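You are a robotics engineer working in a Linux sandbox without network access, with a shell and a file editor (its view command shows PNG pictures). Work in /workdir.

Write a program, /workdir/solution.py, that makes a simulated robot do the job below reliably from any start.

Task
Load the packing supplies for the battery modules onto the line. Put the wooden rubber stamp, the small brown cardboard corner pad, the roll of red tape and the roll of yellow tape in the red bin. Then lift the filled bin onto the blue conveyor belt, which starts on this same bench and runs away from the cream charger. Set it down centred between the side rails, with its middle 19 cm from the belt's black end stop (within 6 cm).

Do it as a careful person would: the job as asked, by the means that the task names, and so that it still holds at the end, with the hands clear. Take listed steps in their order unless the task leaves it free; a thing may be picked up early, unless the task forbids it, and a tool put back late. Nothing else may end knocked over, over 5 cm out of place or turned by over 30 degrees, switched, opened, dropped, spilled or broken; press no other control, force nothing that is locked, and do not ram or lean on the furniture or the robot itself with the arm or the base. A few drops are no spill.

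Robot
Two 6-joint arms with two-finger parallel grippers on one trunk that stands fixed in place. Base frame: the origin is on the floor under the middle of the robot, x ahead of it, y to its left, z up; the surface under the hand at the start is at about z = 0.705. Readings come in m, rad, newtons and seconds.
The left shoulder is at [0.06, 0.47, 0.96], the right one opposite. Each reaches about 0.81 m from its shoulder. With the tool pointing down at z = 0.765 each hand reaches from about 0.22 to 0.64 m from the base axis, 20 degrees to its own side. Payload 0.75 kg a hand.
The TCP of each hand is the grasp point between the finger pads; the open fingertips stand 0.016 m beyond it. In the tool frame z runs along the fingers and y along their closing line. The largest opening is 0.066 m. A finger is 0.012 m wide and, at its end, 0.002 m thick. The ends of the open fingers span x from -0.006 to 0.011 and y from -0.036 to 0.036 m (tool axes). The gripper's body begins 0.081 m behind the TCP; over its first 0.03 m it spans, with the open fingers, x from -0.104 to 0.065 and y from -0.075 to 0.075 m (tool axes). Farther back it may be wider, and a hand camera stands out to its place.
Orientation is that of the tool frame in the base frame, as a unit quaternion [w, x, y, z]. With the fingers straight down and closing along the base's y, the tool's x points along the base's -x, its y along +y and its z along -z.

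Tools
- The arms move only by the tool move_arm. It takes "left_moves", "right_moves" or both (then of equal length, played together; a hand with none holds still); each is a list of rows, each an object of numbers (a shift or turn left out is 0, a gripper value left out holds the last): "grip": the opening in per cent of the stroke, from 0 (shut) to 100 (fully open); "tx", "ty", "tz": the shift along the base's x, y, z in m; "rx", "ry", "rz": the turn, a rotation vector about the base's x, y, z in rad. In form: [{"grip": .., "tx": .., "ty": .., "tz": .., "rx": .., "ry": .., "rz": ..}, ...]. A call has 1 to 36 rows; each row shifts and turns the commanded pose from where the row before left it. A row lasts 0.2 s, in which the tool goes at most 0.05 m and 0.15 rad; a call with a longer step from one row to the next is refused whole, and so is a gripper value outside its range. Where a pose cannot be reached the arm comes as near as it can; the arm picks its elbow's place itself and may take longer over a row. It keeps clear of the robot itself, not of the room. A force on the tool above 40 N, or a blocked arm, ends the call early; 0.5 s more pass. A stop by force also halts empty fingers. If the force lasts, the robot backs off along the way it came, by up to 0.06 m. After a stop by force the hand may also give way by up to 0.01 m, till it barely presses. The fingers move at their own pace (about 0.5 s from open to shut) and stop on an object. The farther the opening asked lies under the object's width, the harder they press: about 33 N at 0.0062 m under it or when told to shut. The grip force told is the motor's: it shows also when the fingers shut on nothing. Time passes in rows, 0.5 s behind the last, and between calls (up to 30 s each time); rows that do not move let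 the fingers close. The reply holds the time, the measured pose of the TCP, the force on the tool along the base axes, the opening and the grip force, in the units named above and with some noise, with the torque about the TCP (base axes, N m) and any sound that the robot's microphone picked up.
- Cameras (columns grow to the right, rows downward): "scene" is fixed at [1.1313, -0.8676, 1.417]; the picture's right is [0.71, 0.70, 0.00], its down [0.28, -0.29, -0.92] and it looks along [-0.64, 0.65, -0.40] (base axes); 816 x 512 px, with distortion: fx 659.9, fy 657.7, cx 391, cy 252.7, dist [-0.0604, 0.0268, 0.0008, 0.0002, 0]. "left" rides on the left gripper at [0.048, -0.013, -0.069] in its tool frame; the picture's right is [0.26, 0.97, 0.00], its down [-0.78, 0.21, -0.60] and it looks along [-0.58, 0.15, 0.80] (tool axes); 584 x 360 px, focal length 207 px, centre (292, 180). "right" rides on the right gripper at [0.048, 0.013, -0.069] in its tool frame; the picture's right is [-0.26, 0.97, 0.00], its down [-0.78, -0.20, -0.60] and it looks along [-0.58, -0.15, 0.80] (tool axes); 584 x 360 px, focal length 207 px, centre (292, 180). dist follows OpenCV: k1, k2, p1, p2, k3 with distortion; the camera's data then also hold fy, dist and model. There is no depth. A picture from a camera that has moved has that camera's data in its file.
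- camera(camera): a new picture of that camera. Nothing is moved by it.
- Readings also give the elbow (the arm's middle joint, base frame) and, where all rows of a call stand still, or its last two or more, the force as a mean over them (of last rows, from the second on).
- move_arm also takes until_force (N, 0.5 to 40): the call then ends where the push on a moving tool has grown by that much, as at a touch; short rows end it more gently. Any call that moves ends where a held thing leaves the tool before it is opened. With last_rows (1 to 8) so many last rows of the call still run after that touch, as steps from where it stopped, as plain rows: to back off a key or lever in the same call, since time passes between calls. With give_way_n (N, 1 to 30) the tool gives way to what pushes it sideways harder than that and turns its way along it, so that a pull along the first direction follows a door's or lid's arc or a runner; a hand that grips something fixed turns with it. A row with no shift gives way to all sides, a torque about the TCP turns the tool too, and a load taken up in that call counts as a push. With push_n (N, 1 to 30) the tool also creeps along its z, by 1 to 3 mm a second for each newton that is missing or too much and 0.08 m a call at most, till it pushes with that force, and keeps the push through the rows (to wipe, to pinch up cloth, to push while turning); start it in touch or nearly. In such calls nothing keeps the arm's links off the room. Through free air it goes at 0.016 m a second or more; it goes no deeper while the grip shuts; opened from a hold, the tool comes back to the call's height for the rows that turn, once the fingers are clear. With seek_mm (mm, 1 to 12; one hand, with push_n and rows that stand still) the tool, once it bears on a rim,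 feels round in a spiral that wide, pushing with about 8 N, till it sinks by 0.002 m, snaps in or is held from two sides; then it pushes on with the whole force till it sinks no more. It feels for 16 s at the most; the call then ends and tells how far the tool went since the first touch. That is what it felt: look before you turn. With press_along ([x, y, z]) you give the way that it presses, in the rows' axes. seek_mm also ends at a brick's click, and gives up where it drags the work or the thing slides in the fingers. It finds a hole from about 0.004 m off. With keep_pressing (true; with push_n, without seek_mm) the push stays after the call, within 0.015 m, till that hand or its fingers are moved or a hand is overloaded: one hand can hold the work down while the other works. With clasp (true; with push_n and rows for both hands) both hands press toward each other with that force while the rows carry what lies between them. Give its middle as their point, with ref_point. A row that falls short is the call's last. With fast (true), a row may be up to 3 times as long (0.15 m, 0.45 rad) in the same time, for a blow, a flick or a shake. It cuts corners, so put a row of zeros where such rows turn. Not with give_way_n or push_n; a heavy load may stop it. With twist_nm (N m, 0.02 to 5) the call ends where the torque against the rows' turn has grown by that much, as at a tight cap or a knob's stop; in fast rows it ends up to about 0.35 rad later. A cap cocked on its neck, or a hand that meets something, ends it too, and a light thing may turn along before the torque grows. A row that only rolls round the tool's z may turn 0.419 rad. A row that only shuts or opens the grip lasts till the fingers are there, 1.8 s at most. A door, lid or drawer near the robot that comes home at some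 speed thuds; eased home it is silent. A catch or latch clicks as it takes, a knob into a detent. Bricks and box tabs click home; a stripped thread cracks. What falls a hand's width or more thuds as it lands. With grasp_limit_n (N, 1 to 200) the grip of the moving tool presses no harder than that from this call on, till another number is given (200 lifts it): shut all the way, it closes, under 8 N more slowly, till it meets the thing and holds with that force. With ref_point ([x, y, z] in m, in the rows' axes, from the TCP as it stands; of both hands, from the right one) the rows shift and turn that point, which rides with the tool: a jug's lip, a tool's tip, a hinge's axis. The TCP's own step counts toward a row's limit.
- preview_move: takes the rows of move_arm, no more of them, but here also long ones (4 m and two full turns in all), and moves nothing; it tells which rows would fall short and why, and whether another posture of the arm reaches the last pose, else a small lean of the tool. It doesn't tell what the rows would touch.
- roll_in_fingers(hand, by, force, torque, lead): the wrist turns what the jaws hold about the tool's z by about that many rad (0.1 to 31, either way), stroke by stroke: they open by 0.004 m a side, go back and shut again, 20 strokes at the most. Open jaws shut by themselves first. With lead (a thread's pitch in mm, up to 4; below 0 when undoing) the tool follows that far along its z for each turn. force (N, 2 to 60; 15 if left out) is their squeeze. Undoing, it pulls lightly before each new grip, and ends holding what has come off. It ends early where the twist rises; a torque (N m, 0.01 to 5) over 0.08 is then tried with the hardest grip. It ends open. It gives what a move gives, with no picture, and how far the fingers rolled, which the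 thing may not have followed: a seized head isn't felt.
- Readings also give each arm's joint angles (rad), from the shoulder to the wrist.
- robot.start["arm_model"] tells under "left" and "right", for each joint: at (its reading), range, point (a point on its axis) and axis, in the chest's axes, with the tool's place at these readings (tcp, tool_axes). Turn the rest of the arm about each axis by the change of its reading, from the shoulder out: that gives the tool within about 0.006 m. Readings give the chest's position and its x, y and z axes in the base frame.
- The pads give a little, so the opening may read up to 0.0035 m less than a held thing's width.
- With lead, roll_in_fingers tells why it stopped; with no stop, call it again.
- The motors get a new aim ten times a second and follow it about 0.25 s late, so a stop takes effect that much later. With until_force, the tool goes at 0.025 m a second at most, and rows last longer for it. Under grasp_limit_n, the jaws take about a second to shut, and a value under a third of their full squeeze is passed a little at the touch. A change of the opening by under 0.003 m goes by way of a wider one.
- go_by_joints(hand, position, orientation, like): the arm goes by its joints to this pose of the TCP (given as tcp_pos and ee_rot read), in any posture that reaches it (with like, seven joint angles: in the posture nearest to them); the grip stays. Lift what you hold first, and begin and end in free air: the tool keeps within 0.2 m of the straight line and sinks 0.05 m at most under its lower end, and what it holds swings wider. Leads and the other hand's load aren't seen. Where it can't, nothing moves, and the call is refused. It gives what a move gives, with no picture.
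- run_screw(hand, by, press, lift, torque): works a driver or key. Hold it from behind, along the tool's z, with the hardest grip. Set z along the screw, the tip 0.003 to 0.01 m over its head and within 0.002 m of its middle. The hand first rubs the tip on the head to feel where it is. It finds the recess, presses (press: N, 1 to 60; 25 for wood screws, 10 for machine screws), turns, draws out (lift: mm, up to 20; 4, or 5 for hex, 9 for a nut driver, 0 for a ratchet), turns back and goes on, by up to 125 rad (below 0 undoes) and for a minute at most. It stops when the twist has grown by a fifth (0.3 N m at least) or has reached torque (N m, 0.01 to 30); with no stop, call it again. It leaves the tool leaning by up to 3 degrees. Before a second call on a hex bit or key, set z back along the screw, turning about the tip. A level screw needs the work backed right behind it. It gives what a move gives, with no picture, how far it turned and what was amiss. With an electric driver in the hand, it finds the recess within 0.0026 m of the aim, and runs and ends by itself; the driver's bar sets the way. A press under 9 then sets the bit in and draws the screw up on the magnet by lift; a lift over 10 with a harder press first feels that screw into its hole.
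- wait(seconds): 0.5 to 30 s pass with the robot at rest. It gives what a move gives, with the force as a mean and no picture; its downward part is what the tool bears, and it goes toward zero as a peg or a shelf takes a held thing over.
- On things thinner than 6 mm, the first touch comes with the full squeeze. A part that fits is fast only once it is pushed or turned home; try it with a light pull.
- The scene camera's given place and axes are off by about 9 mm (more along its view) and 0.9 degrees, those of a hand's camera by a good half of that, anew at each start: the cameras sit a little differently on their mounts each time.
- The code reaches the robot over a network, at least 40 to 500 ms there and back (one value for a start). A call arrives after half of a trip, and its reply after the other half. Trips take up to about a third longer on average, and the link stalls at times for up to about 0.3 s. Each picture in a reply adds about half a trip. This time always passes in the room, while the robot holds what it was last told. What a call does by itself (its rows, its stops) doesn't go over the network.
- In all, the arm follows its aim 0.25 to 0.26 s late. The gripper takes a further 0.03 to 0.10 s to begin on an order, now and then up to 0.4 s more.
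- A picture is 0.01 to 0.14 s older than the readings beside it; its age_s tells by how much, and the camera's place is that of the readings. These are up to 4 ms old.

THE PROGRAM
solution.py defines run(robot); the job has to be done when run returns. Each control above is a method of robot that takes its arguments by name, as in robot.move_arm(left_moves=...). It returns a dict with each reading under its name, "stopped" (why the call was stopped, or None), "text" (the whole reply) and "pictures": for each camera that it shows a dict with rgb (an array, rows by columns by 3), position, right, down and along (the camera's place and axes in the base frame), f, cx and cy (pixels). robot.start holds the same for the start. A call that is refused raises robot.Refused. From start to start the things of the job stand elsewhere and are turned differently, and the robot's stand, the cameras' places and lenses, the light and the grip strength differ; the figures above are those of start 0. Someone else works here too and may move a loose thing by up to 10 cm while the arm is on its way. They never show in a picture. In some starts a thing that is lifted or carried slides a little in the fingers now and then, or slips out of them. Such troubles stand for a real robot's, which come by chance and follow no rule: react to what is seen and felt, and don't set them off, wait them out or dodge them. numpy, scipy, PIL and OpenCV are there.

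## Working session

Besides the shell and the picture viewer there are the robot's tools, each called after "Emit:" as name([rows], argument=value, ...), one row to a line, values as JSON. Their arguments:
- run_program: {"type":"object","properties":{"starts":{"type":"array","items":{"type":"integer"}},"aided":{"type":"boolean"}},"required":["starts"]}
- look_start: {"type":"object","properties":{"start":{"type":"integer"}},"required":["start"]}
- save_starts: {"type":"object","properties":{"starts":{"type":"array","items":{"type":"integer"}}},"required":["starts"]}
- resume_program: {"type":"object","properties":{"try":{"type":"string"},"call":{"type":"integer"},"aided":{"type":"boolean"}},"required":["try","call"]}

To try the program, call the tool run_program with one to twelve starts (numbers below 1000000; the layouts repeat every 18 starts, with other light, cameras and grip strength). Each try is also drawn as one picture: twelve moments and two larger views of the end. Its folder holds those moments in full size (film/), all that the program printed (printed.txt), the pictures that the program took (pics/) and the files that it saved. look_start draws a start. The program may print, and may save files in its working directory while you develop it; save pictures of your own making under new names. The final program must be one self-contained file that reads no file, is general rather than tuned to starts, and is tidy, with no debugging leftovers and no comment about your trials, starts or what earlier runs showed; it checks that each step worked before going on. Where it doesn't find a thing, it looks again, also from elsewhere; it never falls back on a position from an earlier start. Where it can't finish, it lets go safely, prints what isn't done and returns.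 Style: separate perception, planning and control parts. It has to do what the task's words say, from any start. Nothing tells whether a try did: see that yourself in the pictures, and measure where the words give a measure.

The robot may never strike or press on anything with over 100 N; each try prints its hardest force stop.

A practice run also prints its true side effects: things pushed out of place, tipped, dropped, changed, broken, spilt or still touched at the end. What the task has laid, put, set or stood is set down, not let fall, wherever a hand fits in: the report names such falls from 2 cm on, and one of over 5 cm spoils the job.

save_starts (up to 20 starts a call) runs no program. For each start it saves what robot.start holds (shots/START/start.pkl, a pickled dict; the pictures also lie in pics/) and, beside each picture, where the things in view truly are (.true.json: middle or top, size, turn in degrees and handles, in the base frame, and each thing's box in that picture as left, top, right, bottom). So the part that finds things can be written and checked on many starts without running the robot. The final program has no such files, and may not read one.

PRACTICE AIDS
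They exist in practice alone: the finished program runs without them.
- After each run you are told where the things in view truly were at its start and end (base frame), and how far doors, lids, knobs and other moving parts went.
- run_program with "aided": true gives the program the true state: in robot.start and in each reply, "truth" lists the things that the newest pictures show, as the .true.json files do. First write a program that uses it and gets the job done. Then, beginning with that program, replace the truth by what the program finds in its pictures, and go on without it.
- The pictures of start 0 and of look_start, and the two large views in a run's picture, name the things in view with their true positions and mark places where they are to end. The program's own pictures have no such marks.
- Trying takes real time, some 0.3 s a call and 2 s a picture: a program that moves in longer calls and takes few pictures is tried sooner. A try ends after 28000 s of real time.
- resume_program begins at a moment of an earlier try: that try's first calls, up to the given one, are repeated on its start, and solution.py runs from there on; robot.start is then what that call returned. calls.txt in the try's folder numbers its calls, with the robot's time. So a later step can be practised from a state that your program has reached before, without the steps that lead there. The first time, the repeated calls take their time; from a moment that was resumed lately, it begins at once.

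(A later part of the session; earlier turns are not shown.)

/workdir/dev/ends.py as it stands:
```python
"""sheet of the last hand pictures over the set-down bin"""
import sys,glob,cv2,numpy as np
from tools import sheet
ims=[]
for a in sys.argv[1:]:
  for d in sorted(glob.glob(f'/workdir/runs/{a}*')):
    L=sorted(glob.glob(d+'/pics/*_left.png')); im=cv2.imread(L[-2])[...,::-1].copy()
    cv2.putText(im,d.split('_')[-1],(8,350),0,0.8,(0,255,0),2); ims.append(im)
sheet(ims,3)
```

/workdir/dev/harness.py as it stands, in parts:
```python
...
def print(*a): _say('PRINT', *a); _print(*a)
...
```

Emit:
run_program(starts=[107,108,109,110,111,112,113,114,115,116,142,159])

```text
start 107: the program ran to its end; ended at 634 s after 260 calls; force stops 0; side effects: none; picture: runs/026_start107/film.png
truly, at the start (base frame, m): rubber stamp middle [0.416, -0.127, 0.81], turned 16.0 degrees; reject bin top [0.482, 0.098, 0.775], turned 170.0 degrees; insulating tape middle [0.499, -0.13, 0.78], turned 90.0 degrees; insulating tape middle [0.325, -0.215, 0.714], turned 0.0 degrees; cardboard corner pad middle [0.608, -0.229, 0.714], turned 31.0 degrees; reject bin middle [0.482, 0.098, 0.831], turned 170.0 degrees; conveyor loading spot top [0.565, 0.47, 0.76], turned 90.0 degrees
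truly, at the end (base frame, m): rubber stamp middle [0.574, 0.391, 0.803], turned 15.0 degrees; insulating tape middle [0.607, 0.457, 0.773], turned 160.0 degrees; cardboard corner pad middle [0.589, 0.531, 0.773], turned -150.0 degrees; reject bin middle [0.575, 0.464, 0.82], turned -179.0 degrees
truly, parts that move: charger switch turns from -45 (shut) to 45 (open) degrees: -45 at the start, -45 to -45 on the way, -45 at the end; kitchen scale tare button slides from 0 (shut) to 2 (open) mm: -0 at the start, -0 to -0 on the way, -0 at the end; sprung contact pin slides from 0 (shut) to 3 (open) mm: -0 at the start, -0 to -0 on the way, -0 at the end

start 108: the program ran to its end; ended at 577 s after 219 calls; force stops 0; side effects: none; picture: runs/026_start108/film.png
truly, at the start (base frame, m): rubber stamp middle [0.332, -0.115, 0.81], turned 90.0 degrees; reject bin top [0.427, 0.098, 0.775], turned -131.0 degrees; insulating tape middle [0.422, -0.13, 0.78], turned 90.0 degrees; insulating tape middle [0.305, -0.353, 0.714], turned 38.0 degrees; cardboard corner pad middle [0.461, -0.211, 0.714], turned -171.0 degrees; reject bin middle [0.427, 0.098, 0.831], turned -131.0 degrees; conveyor loading spot top [0.465, 0.47, 0.76], turned 90.0 degrees; small wooden pallet middle [0.482, 0.04, 0.738], turned 90.0 degrees
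truly, at the end (base frame, m): rubber stamp middle [0.505, 0.384, 0.803], turned 119.0 degrees; reject bin top [0.467, 0.469, 0.764], turned 1.0 degrees; insulating tape middle [0.501, 0.465, 0.773], turned 123.0 degrees; insulating tape middle [0.434, 0.391, 0.773], turned -96.0 degrees; cardboard corner pad middle [0.466, 0.517, 0.773], turned 31.0 degrees; reject bin middle [0.467, 0.469, 0.82], turned 1.0 degrees; conveyor loading spot top [0.465, 0.47, 0.76], turned 90.0 degrees; charger switch middle [0.525, -0.34, 0.769], turned to -45.0 degrees (shut -45.0, open 45.0); rag middle [0.68, 0.39, 0.708], its own corners [[0.743, 0.327, 0.706], [0.744, 0.332, 0.708], [0.74, 0.332, 0.709], [0.737, 0.328, 0.711]], 27% lying open
truly, parts that move: charger switch turns from -45 (shut) to 45 (open) degrees: -45 at the start, -45 to -45 on the way, -45 at the end; kitchen scale tare button slides from 0 (shut) to 2 (open) mm: -0 at the start, -0 to -0 on the way, -0 at the end; sprung contact pin slides from 0 (shut) to 3 (open) mm: -0 at the start, -0 to -0 on the way, -0 at the end

start 109: the program ran to its end; ended at 550 s after 224 calls; force stops 0; side effects: none; picture: runs/026_start109/film.png
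truly, at the start (base frame, m): rubber stamp middle [0.406, -0.112, 0.81], turned -56.0 degrees; reject bin top [0.496, 0.073, 0.775], turned -70.0 degrees; insulating tape middle [0.513, -0.13, 0.78], turned 90.0 degrees; insulating tape middle [0.347, -0.226, 0.714], turned 28.0 degrees; cardboard corner pad middle [0.619, -0.226, 0.714], turned 21.0 degrees; reject bin middle [0.496, 0.073, 0.831], turned -70.0 degrees; conveyor loading spot top [0.565, 0.47, 0.76], turned 90.0 degrees; small wooden pallet middle [0.573, 0.04, 0.738], turned 90.0 degrees
truly, at the end (base frame, m): rubber stamp middle [0.602, 0.376, 0.803], turned -30.0 degrees; reject bin top [0.567, 0.466, 0.764], turned 0.0 degrees; insulating tape middle [0.59, 0.455, 0.773], turned 174.0 degrees; insulating tape middle [0.532, 0.393, 0.773], turned -135.0 degrees; cardboard corner pad middle [0.577, 0.526, 0.773], turned -150.0 degrees; reject bin middle [0.567, 0.466, 0.82], turned 0.0 degrees
truly, parts that move: charger switch turns from -45 (shut) to 45 (open) degrees: -45 at the start, -45 to -45 on the way, -45 at the end
Setback: the red bin has moved.

start 110: the program ran to its end; ended at 645 s after 231 calls; force stops 0; side effects: none; picture: runs/026_start110/film.png
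truly, at the start (base frame, m): rubber stamp middle [0.351, -0.116, 0.81], turned 168.0 degrees; reject bin top [0.439, 0.115, 0.775], turned 99.0 degrees; insulating tape middle [0.461, -0.13, 0.78], turned 90.0 degrees; insulating tape middle [0.302, -0.244, 0.714], turned -1.0 degrees; cardboard corner pad middle [0.409, -0.319, 0.714], turned 98.0 degrees; reject bin middle [0.439, 0.115, 0.831], turned 99.0 degrees; conveyor loading spot top [0.565, 0.47, 0.76], turned 90.0 degrees; small wooden pallet middle [0.521, 0.04, 0.738], turned 90.0 degrees
truly, at the end (base frame, m): rubber stamp middle [0.604, 0.399, 0.803], turned -178.0 degrees; reject bin top [0.566, 0.463, 0.764], turned -179.0 degrees; insulating tape middle [0.603, 0.461, 0.773], turned -161.0 degrees; insulating tape middle [0.534, 0.403, 0.773], turned -108.0 degrees; cardboard corner pad middle [0.576, 0.522, 0.773], turned 30.0 degrees; reject bin middle [0.566, 0.463, 0.82], turned -179.0 degrees
truly, parts that move: charger switch turns from -45 (shut) to 45 (open) degrees: -45 at the start, -45 to -45 on the way, -45 at the end; sprung contact pin slides from 0 (shut) to 3 (open) mm: -0 at the start, -0 to -0 on the way, -0 at the end
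Setback: the red bin has moved.

start 111: the program ran to its end; ended at 660 s after 244 calls; force stops 0; side effects: none; picture: runs/026_start111/film.png
truly, at the start (base frame, m): rubber stamp middle [0.376, -0.123, 0.81], turned 134.0 degrees; reject bin top [0.441, 0.116, 0.775], turned -72.0 degrees; insulating tape middle [0.459, -0.13, 0.78], turned 90.0 degrees; insulating tape middle [0.325, -0.333, 0.714], turned 11.0 degrees; cardboard corner pad middle [0.502, -0.233, 0.714], turned 180.0 degrees; reject bin middle [0.441, 0.116, 0.831], turned -72.0 degrees; conveyor loading spot top [0.515, 0.47, 0.76], turned 90.0 degrees; small wooden pallet middle [0.519, 0.04, 0.738], turned 90.0 degrees; charger switch middle [0.575, -0.34, 0.769], turned to -45.0 degrees (shut -45.0, open 45.0)
truly, at the end (base frame, m): rubber stamp middle [0.558, 0.379, 0.803], turned -179.0 degrees; reject bin top [0.521, 0.464, 0.764], turned 0.0 degrees; insulating tape middle [0.544, 0.442, 0.773], turned 131.0 degrees; insulating tape middle [0.484, 0.393, 0.773], turned -104.0 degrees; cardboard corner pad middle [0.521, 0.513, 0.773], turned 29.0 degrees; reject bin middle [0.521, 0.464, 0.82], turned 0.0 degrees; conveyor loading spot top [0.515, 0.47, 0.76], turned 90.0 degrees
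truly, parts that move: charger switch turns from -45 (shut) to 45 (open) degrees: -45 at the start, -45 to -45 on the way, -45 at the end; sprung contact pin slides from 0 (shut) to 3 (open) mm: -0 at the start, -0 to -0 on the way, -0 at the end
Setback: the red tape is not where it was.

start 112: the program ran to its end; ended at 558 s after 216 calls; force stops 0; side effects: none; picture: runs/026_start112/film.png
truly, at the start (base frame, m): rubber stamp middle [0.362, 0.006, 0.81], turned -64.0 degrees; reject bin top [0.544, 0.097, 0.775], turned -20.0 degrees; insulating tape middle [0.453, -0.13, 0.78], turned 90.0 degrees; insulating tape middle [0.302, -0.314, 0.714], turned -58.0 degrees; cardboard corner pad middle [0.449, -0.217, 0.714], turned 31.0 degrees; reject bin middle [0.544, 0.097, 0.831], turned -20.0 degrees; small wooden pallet middle [0.513, 0.04, 0.738], turned 90.0 degrees
truly, at the end (base frame, m): rubber stamp middle [0.563, 0.365, 0.803], turned -3.0 degrees; reject bin top [0.515, 0.466, 0.764], turned 1.0 degrees; insulating tape middle [0.563, 0.426, 0.773], turned 131.0 degrees; insulating tape middle [0.504, 0.441, 0.773], turned 134.0 degrees; cardboard corner pad middle [0.516, 0.512, 0.773], turned -44.0 degrees; reject bin middle [0.515, 0.466, 0.82], turned 1.0 degrees; conveyor loading spot top [0.515, 0.47, 0.76], turned 90.0 degrees; sprung contact pin middle [0.465, -0.37, 0.754], slid to -0.0 (shut 0.0, open 0.003)
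truly, parts that move: charger switch turns from -45 (shut) to 45 (open) degrees: -45 at the start, -45 to -45 on the way, -45 at the end; sprung contact pin slides from 0 (shut) to 3 (open) mm: -0 at the start, -0 to -0 on the way, -0 at the end

start 113: the program ran to its end; ended at 585 s after 246 calls; force stops 0; side effects: none; picture: runs/026_start113/film.png
truly, at the start (base frame, m): rubber stamp middle [0.398, -0.093, 0.81], turned 155.0 degrees; reject bin top [0.503, 0.068, 0.775], turned -107.0 degrees; insulating tape middle [0.496, -0.13, 0.78], turned 90.0 degrees; insulating tape middle [0.287, -0.253, 0.714], turned -90.0 degrees; cardboard corner pad middle [0.655, -0.277, 0.714], turned 23.0 degrees; reject bin middle [0.503, 0.068, 0.831], turned -107.0 degrees; conveyor loading spot top [0.465, 0.47, 0.76], turned 90.0 degrees; charger switch middle [0.525, -0.34, 0.769], turned to -45.0 degrees (shut -45.0, open 45.0); small wooden pallet middle [0.556, 0.04, 0.738], turned 90.0 degrees
truly, at the end (base frame, m): rubber stamp middle [0.511, 0.383, 0.803], turned -179.0 degrees; reject bin top [0.474, 0.467, 0.764], turned 0.0 degrees; insulating tape middle [0.498, 0.457, 0.773], turned 149.0 degrees; insulating tape middle [0.438, 0.395, 0.773], turned -104.0 degrees; cardboard corner pad middle [0.474, 0.525, 0.773], turned -150.0 degrees; reject bin middle [0.474, 0.467, 0.82], turned 0.0 degrees; conveyor loading spot top [0.465, 0.47, 0.76], turned 90.0 degrees; charger switch middle [0.525, -0.34, 0.769], turned to -45.0 degrees (shut -45.0, open 45.0)
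truly, parts that move: charger switch turns from -45 (shut) to 45 (open) degrees: -45 at the start, -45 to -45 on the way, -45 at the end; kitchen scale tare button slides from 0 (shut) to 2 (open) mm: -0 at the start, -0 to -0 on the way, -0 at the end; sprung contact pin slides from 0 (shut) to 3 (open) mm: -0 at the start, -0 to -0 on the way, -0 at the end
Setback: the rubber stamp is not where it was.

start 114: the program ran to its end; ended at 599 s after 227 calls; force stops 0; side effects: none; picture: runs/026_start114/film.png
truly, at the start (base frame, m): rubber stamp middle [0.382, -0.102, 0.81], turned -69.0 degrees; reject bin top [0.441, 0.099, 0.775], turned 105.0 degrees; insulating tape middle [0.466, -0.13, 0.78], turned 90.0 degrees; insulating tape middle [0.303, -0.236, 0.714], turned -134.0 degrees; cardboard corner pad middle [0.57, -0.236, 0.714], turned -23.0 degrees; reject bin middle [0.441, 0.099, 0.831], turned 105.0 degrees; conveyor loading spot top [0.465, 0.47, 0.76], turned 90.0 degrees
truly, at the end (base frame, m): rubber stamp middle [0.506, 0.408, 0.803], turned -63.0 degrees; reject bin top [0.471, 0.468, 0.764], turned 178.0 degrees; insulating tape middle [0.492, 0.533, 0.791], turned 165.0 degrees; insulating tape middle [0.445, 0.397, 0.773], turned -164.0 degrees; cardboard corner pad middle [0.487, 0.526, 0.773], turned -153.0 degrees; reject bin middle [0.471, 0.468, 0.82], turned 178.0 degrees; conveyor loading spot top [0.465, 0.47, 0.76], turned 90.0 degrees; charger switch middle [0.525, -0.34, 0.769], turned to -45.0 degrees (shut -45.0, open 45.0); rag middle [0.68, 0.39, 0.708], its own corners [[0.743, 0.326, 0.706], [0.744, 0.332, 0.708], [0.74, 0.332, 0.709], [0.737, 0.328, 0.711]], 27% lying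 open
truly, parts that move: charger switch turns from -45 (shut) to 45 (open) degrees: -45 at the start, -45 to -45 on the way, -45 at the end; kitchen scale tare button slides from 0 (shut) to 2 (open) mm: -0 at the start, -0 to -0 on the way, -0 at the end
Setback: the red bin is not where it was.

start 115: the program ran to its end; ended at 590 s after 200 calls; force stops 0; side effects: none; picture: runs/026_start115/film.png
truly, at the start (base frame, m): rubber stamp middle [0.33, -0.128, 0.81], turned 15.0 degrees; reject bin top [0.413, 0.076, 0.775], turned -118.0 degrees; insulating tape middle [0.431, -0.13, 0.78], turned 90.0 degrees; insulating tape middle [0.308, -0.343, 0.714], turned 40.0 degrees; cardboard corner pad middle [0.423, -0.218, 0.714], turned -169.0 degrees; reject bin middle [0.413, 0.076, 0.831], turned -118.0 degrees; conveyor loading spot top [0.515, 0.47, 0.76], turned 90.0 degrees; small wooden pallet middle [0.491, 0.04, 0.738], turned 90.0 degrees
truly, at the end (base frame, m): rubber stamp middle [0.559, 0.37, 0.803], turned 59.0 degrees; reject bin top [0.518, 0.46, 0.764], turned -2.0 degrees; insulating tape middle [0.554, 0.435, 0.782], turned 104.0 degrees; insulating tape middle [0.493, 0.387, 0.773], turned -109.0 degrees; cardboard corner pad middle [0.509, 0.507, 0.773], turned 133.0 degrees; reject bin middle [0.518, 0.46, 0.82], turned -2.0 degrees; conveyor loading spot top [0.515, 0.47, 0.76], turned 90.0 degrees
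truly, parts that move: charger switch turns from -45 (shut) to 45 (open) degrees: -45 at the start, -45 to -45 on the way, -45 at the end; sprung contact pin slides from 0 (shut) to 3 (open) mm: -0 at the start, -0 to -0 on the way, -0 at the end

start 116: the program ran to its end; ended at 595 s after 208 calls; force stops 0; side effects: none; picture: runs/026_start116/film.png
truly, at the start (base frame, m): rubber stamp middle [0.358, -0.081, 0.81], turned -140.0 degrees; reject bin top [0.467, 0.116, 0.775], turned -96.0 degrees; insulating tape middle [0.466, -0.08, 0.78], turned 90.0 degrees; insulating tape middle [0.311, -0.249, 0.714], turned 150.0 degrees; cardboard corner pad middle [0.601, -0.162, 0.714], turned -15.0 degrees; reject bin middle [0.467, 0.116, 0.831], turned -96.0 degrees; conveyor loading spot top [0.565, 0.52, 0.76], turned 90.0 degrees; small wooden pallet middle [0.526, 0.09, 0.738], turned 90.0 degrees
truly, at the end (base frame, m): rubber stamp middle [0.602, 0.427, 0.803], turned -104.0 degrees; reject bin top [0.561, 0.508, 0.764], turned 1.0 degrees; insulating tape middle [0.596, 0.497, 0.773], turned 105.0 degrees; insulating tape middle [0.539, 0.434, 0.773], turned 29.0 degrees; cardboard corner pad middle [0.548, 0.558, 0.773], turned -44.0 degrees; reject bin middle [0.561, 0.508, 0.82], turned 1.0 degrees; conveyor loading spot top [0.565, 0.52, 0.76], turned 90.0 degrees
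truly, parts that move: charger switch turns from -45 (shut) to 45 (open) degrees: -45 at the start, -45 to -45 on the way, -45 at the end; sprung contact pin slides from 0 (shut) to 3 (open) mm: -0 at the start, -0 to -0 on the way, -0 at the end
Setback: the red bin has moved.

start 142: the program ran to its end; ended at 626 s after 253 calls; force stops 0; side effects: none; picture: runs/026_start142/film.png
truly, at the start (base frame, m): rubber stamp middle [0.41, -0.136, 0.81], turned 26.0 degrees; reject bin top [0.473, 0.11, 0.775], turned -156.0 degrees; insulating tape middle [0.499, -0.13, 0.78], turned 90.0 degrees; insulating tape middle [0.437, -0.315, 0.714], turned 72.0 degrees; cardboard corner pad middle [0.428, -0.218, 0.714], turned -173.0 degrees; reject bin middle [0.473, 0.11, 0.831], turned -156.0 degrees; conveyor loading spot top [0.665, 0.47, 0.76], turned 90.0 degrees; small wooden pallet middle [0.559, 0.04, 0.738], turned 90.0 degrees
truly, at the end (base frame, m): rubber stamp middle [0.701, 0.365, 0.803], turned 73.0 degrees; insulating tape middle [0.696, 0.442, 0.773], turned -166.0 degrees; cardboard corner pad middle [0.679, 0.515, 0.773], turned 30.0 degrees; reject bin middle [0.666, 0.454, 0.82], turned 0.0 degrees; conveyor loading spot top [0.665, 0.47, 0.76], turned 90.0 degrees
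truly, parts that move: charger switch turns from -45 (shut) to 45 (open) degrees: -45 at the start, -45 to -45 on the way, -45 at the end
Setback: the red tape has moved.

start 159: the program ran to its end; ended at 696 s after 299 calls; force stops 3, the hardest at 40 N; side effects: none; picture: runs/026_start159/film.png
truly, at the start (base frame, m): rubber stamp middle [0.512, -0.131, 0.81], turned -135.0 degrees; reject bin top [0.588, 0.029, 0.775], turned 92.0 degrees; insulating tape middle [0.606, -0.13, 0.78], turned 90.0 degrees; insulating tape middle [0.401, -0.296, 0.714], turned -129.0 degrees; cardboard corner pad middle [0.676, -0.223, 0.714], turned -27.0 degrees; reject bin middle [0.588, 0.029, 0.831], turned 92.0 degrees; conveyor loading spot top [0.615, 0.47, 0.76], turned 90.0 degrees
truly, at the end (base frame, m): rubber stamp middle [0.67, 0.37, 0.803], turned -112.0 degrees; insulating tape middle [0.663, 0.524, 0.786], turned -131.0 degrees; insulating tape middle [0.62, 0.385, 0.773], turned 95.0 degrees; cardboard corner pad middle [0.623, 0.539, 0.773], turned 92.0 degrees; reject bin middle [0.616, 0.464, 0.82], turned -179.0 degrees; sprung contact pin middle [0.565, -0.37, 0.754], slid to -0.0 (shut 0.0, open 0.003)
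truly, parts that move: charger switch turns from -45 (shut) to 45 (open) degrees: -45 at the start, -45 to -45 on the way, -45 at the end; kitchen scale tare button slides from 0 (shut) to 2 (open) mm: -0 at the start, -0 to -0 on the way, -0 at the end; sprung contact pin slides from 0 (shut) to 3 (open) mm: -0 at the start, -0 to -0 on the way, -0 at the end
Setback: the red bin has moved.
Setback: the left arm was stopped in row 2 (left hand): the force on the tool passed its limit at 40 N (the readings are from after the stop); the commanded pose is now the measured one.
Setback: the left arm was stopped in row 5 (left hand): the force on the tool passed its limit at 40 N (the readings are from after the stop); the commanded pose is now the measured one.
Setback: the bin cannot be carried as it is held.
```

```bash
cd /workdir/dev; export OMP_NUM_THREADS=1; python ends.py 026; python - <<'E'
import cv2,math
im=cv2.imread('/workdir/dev/z.png'); cv2.imwrite('/workdir/dev/z.png',cv2.resize(im,None,fx=0.7,fy=0.7,interpolation=cv2.INTER_AREA))
spot={**{k:(.465,.47) for k in (0,5,6,11,14)},**{k:(.515,.47) for k in (3,4,7,12)},**{k:(.565,.47) for k in (1,2,9,10,17)},8:(.565,.52),13:(.615,.52),15:(.615,.47),16:(.665,.47)}
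end={89:(.573,.456),90:(.466,.462),91:(.571,.462),92:(.569,.465),93:(.519,.47),94:(.516,.467),95:(.469,.467),96:(.469,.462),97:(.518,.461),98:(.562,.511),99:(.568,.468),100:(.566,.467),
101:(.468,.463),102:(.522,.457),103:(.623,.515),104:(.473,.467),106:(.668,.462),123:(.622,.466),119:(.473,.459),120:(.521,.468),121:(.62,.513),122:(.469,.471),124:(.668,.454),141:(.614,.467),
107:(.575,.464),108:(.467,.469),109:(.567,.466),110:(.566,.463),111:(.521,.464),112:(.515,.466),113:(.474,.467),114:(.471,.468),115:(.518,.46),116:(.561,.508),142:(.666,.454),159:(.616,.464)}
d={s:(p[0]-spot[s%18][0],p[1]-spot[s%18][1]) for s,p in end.items()}
print(len(d),'max across %.0f mm, along %.0f mm, distance %.0f mm'%(1e3*max(abs(v[0]) for v in d.values()),1e3*max(abs(v[1]) for v in d.values()),1e3*max(math.hypot(*v) for v in d.values())))
E
cmp /workdir/solution.py clean_023.py && cmp /workdir/solution.py ../runs/026_start159/solution.py && echo final file is the tried one
grep -n "open(\|pickle\|truth\|_TRACE\|imwrite" /workdir/solution.py; cat ../runs/02[346]_*/printed.txt | cut -c1-60 | sort | uniq -c | sort -rn
```

```text
36 max across 10 mm, along 16 mm, distance 16 mm
final file is the tried one
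     10 Setback: the red bin has moved.
      3 Setback: the bin cannot be carried as it is held.
      2 Setback: the rubber stamp is not where it was.
      2 Setback: the red tape is not where it was.
      2 Setback: the red tape has moved.
      2 Setback: the left arm was stopped in row 3 (left hand): the 
      1 Setback: the red bin is not where it was.
      1 Setback: the left arm was stopped in row 5 (left hand): the 
      1 Setback: the left arm was stopped in row 4 (left hand): the 
      1 Setback: the left arm was stopped in row 2 (left hand): the 
      1 Setback: the corner pad has moved.
```

View /workdir/dev/z.png

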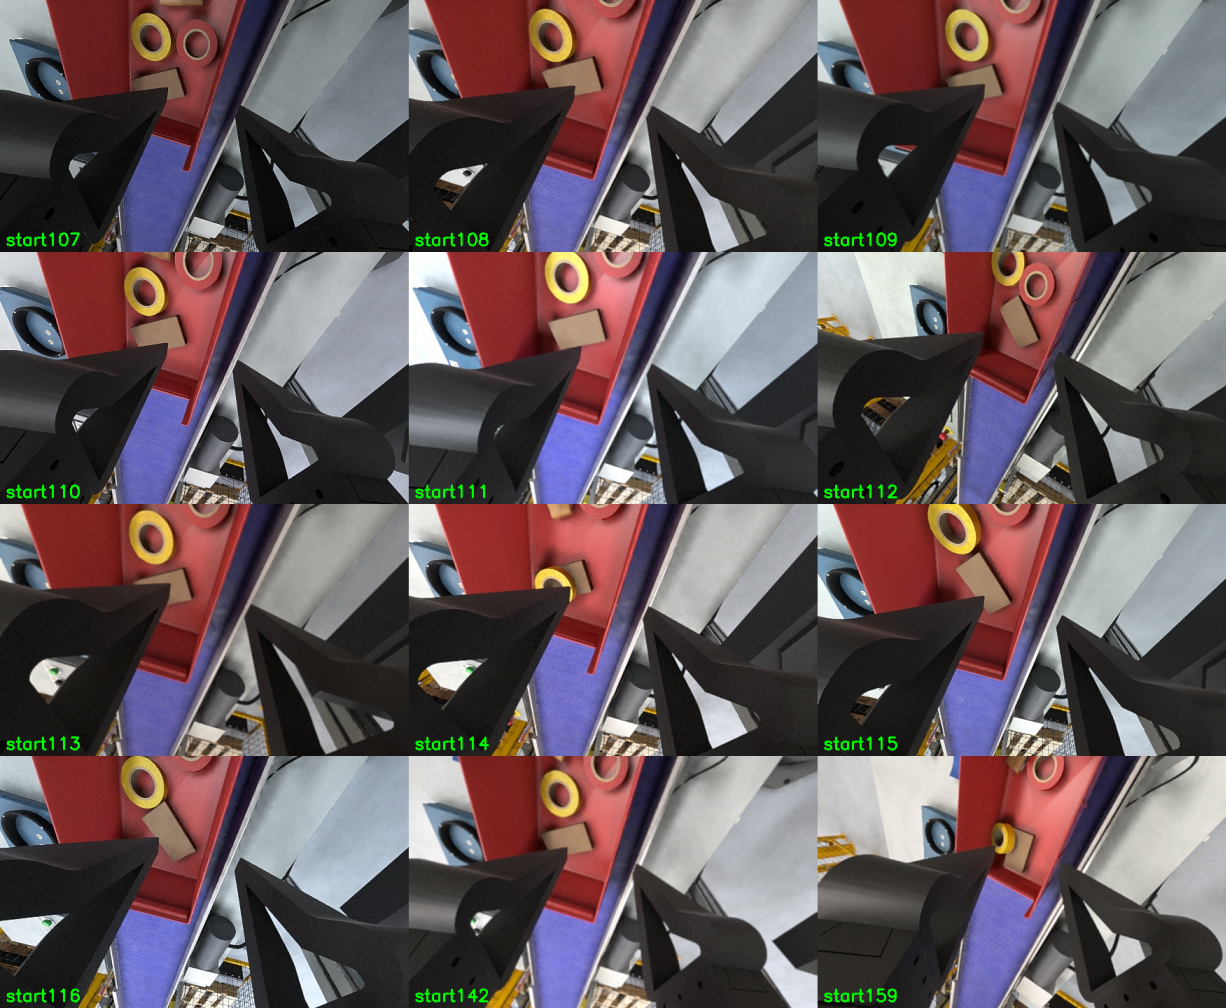

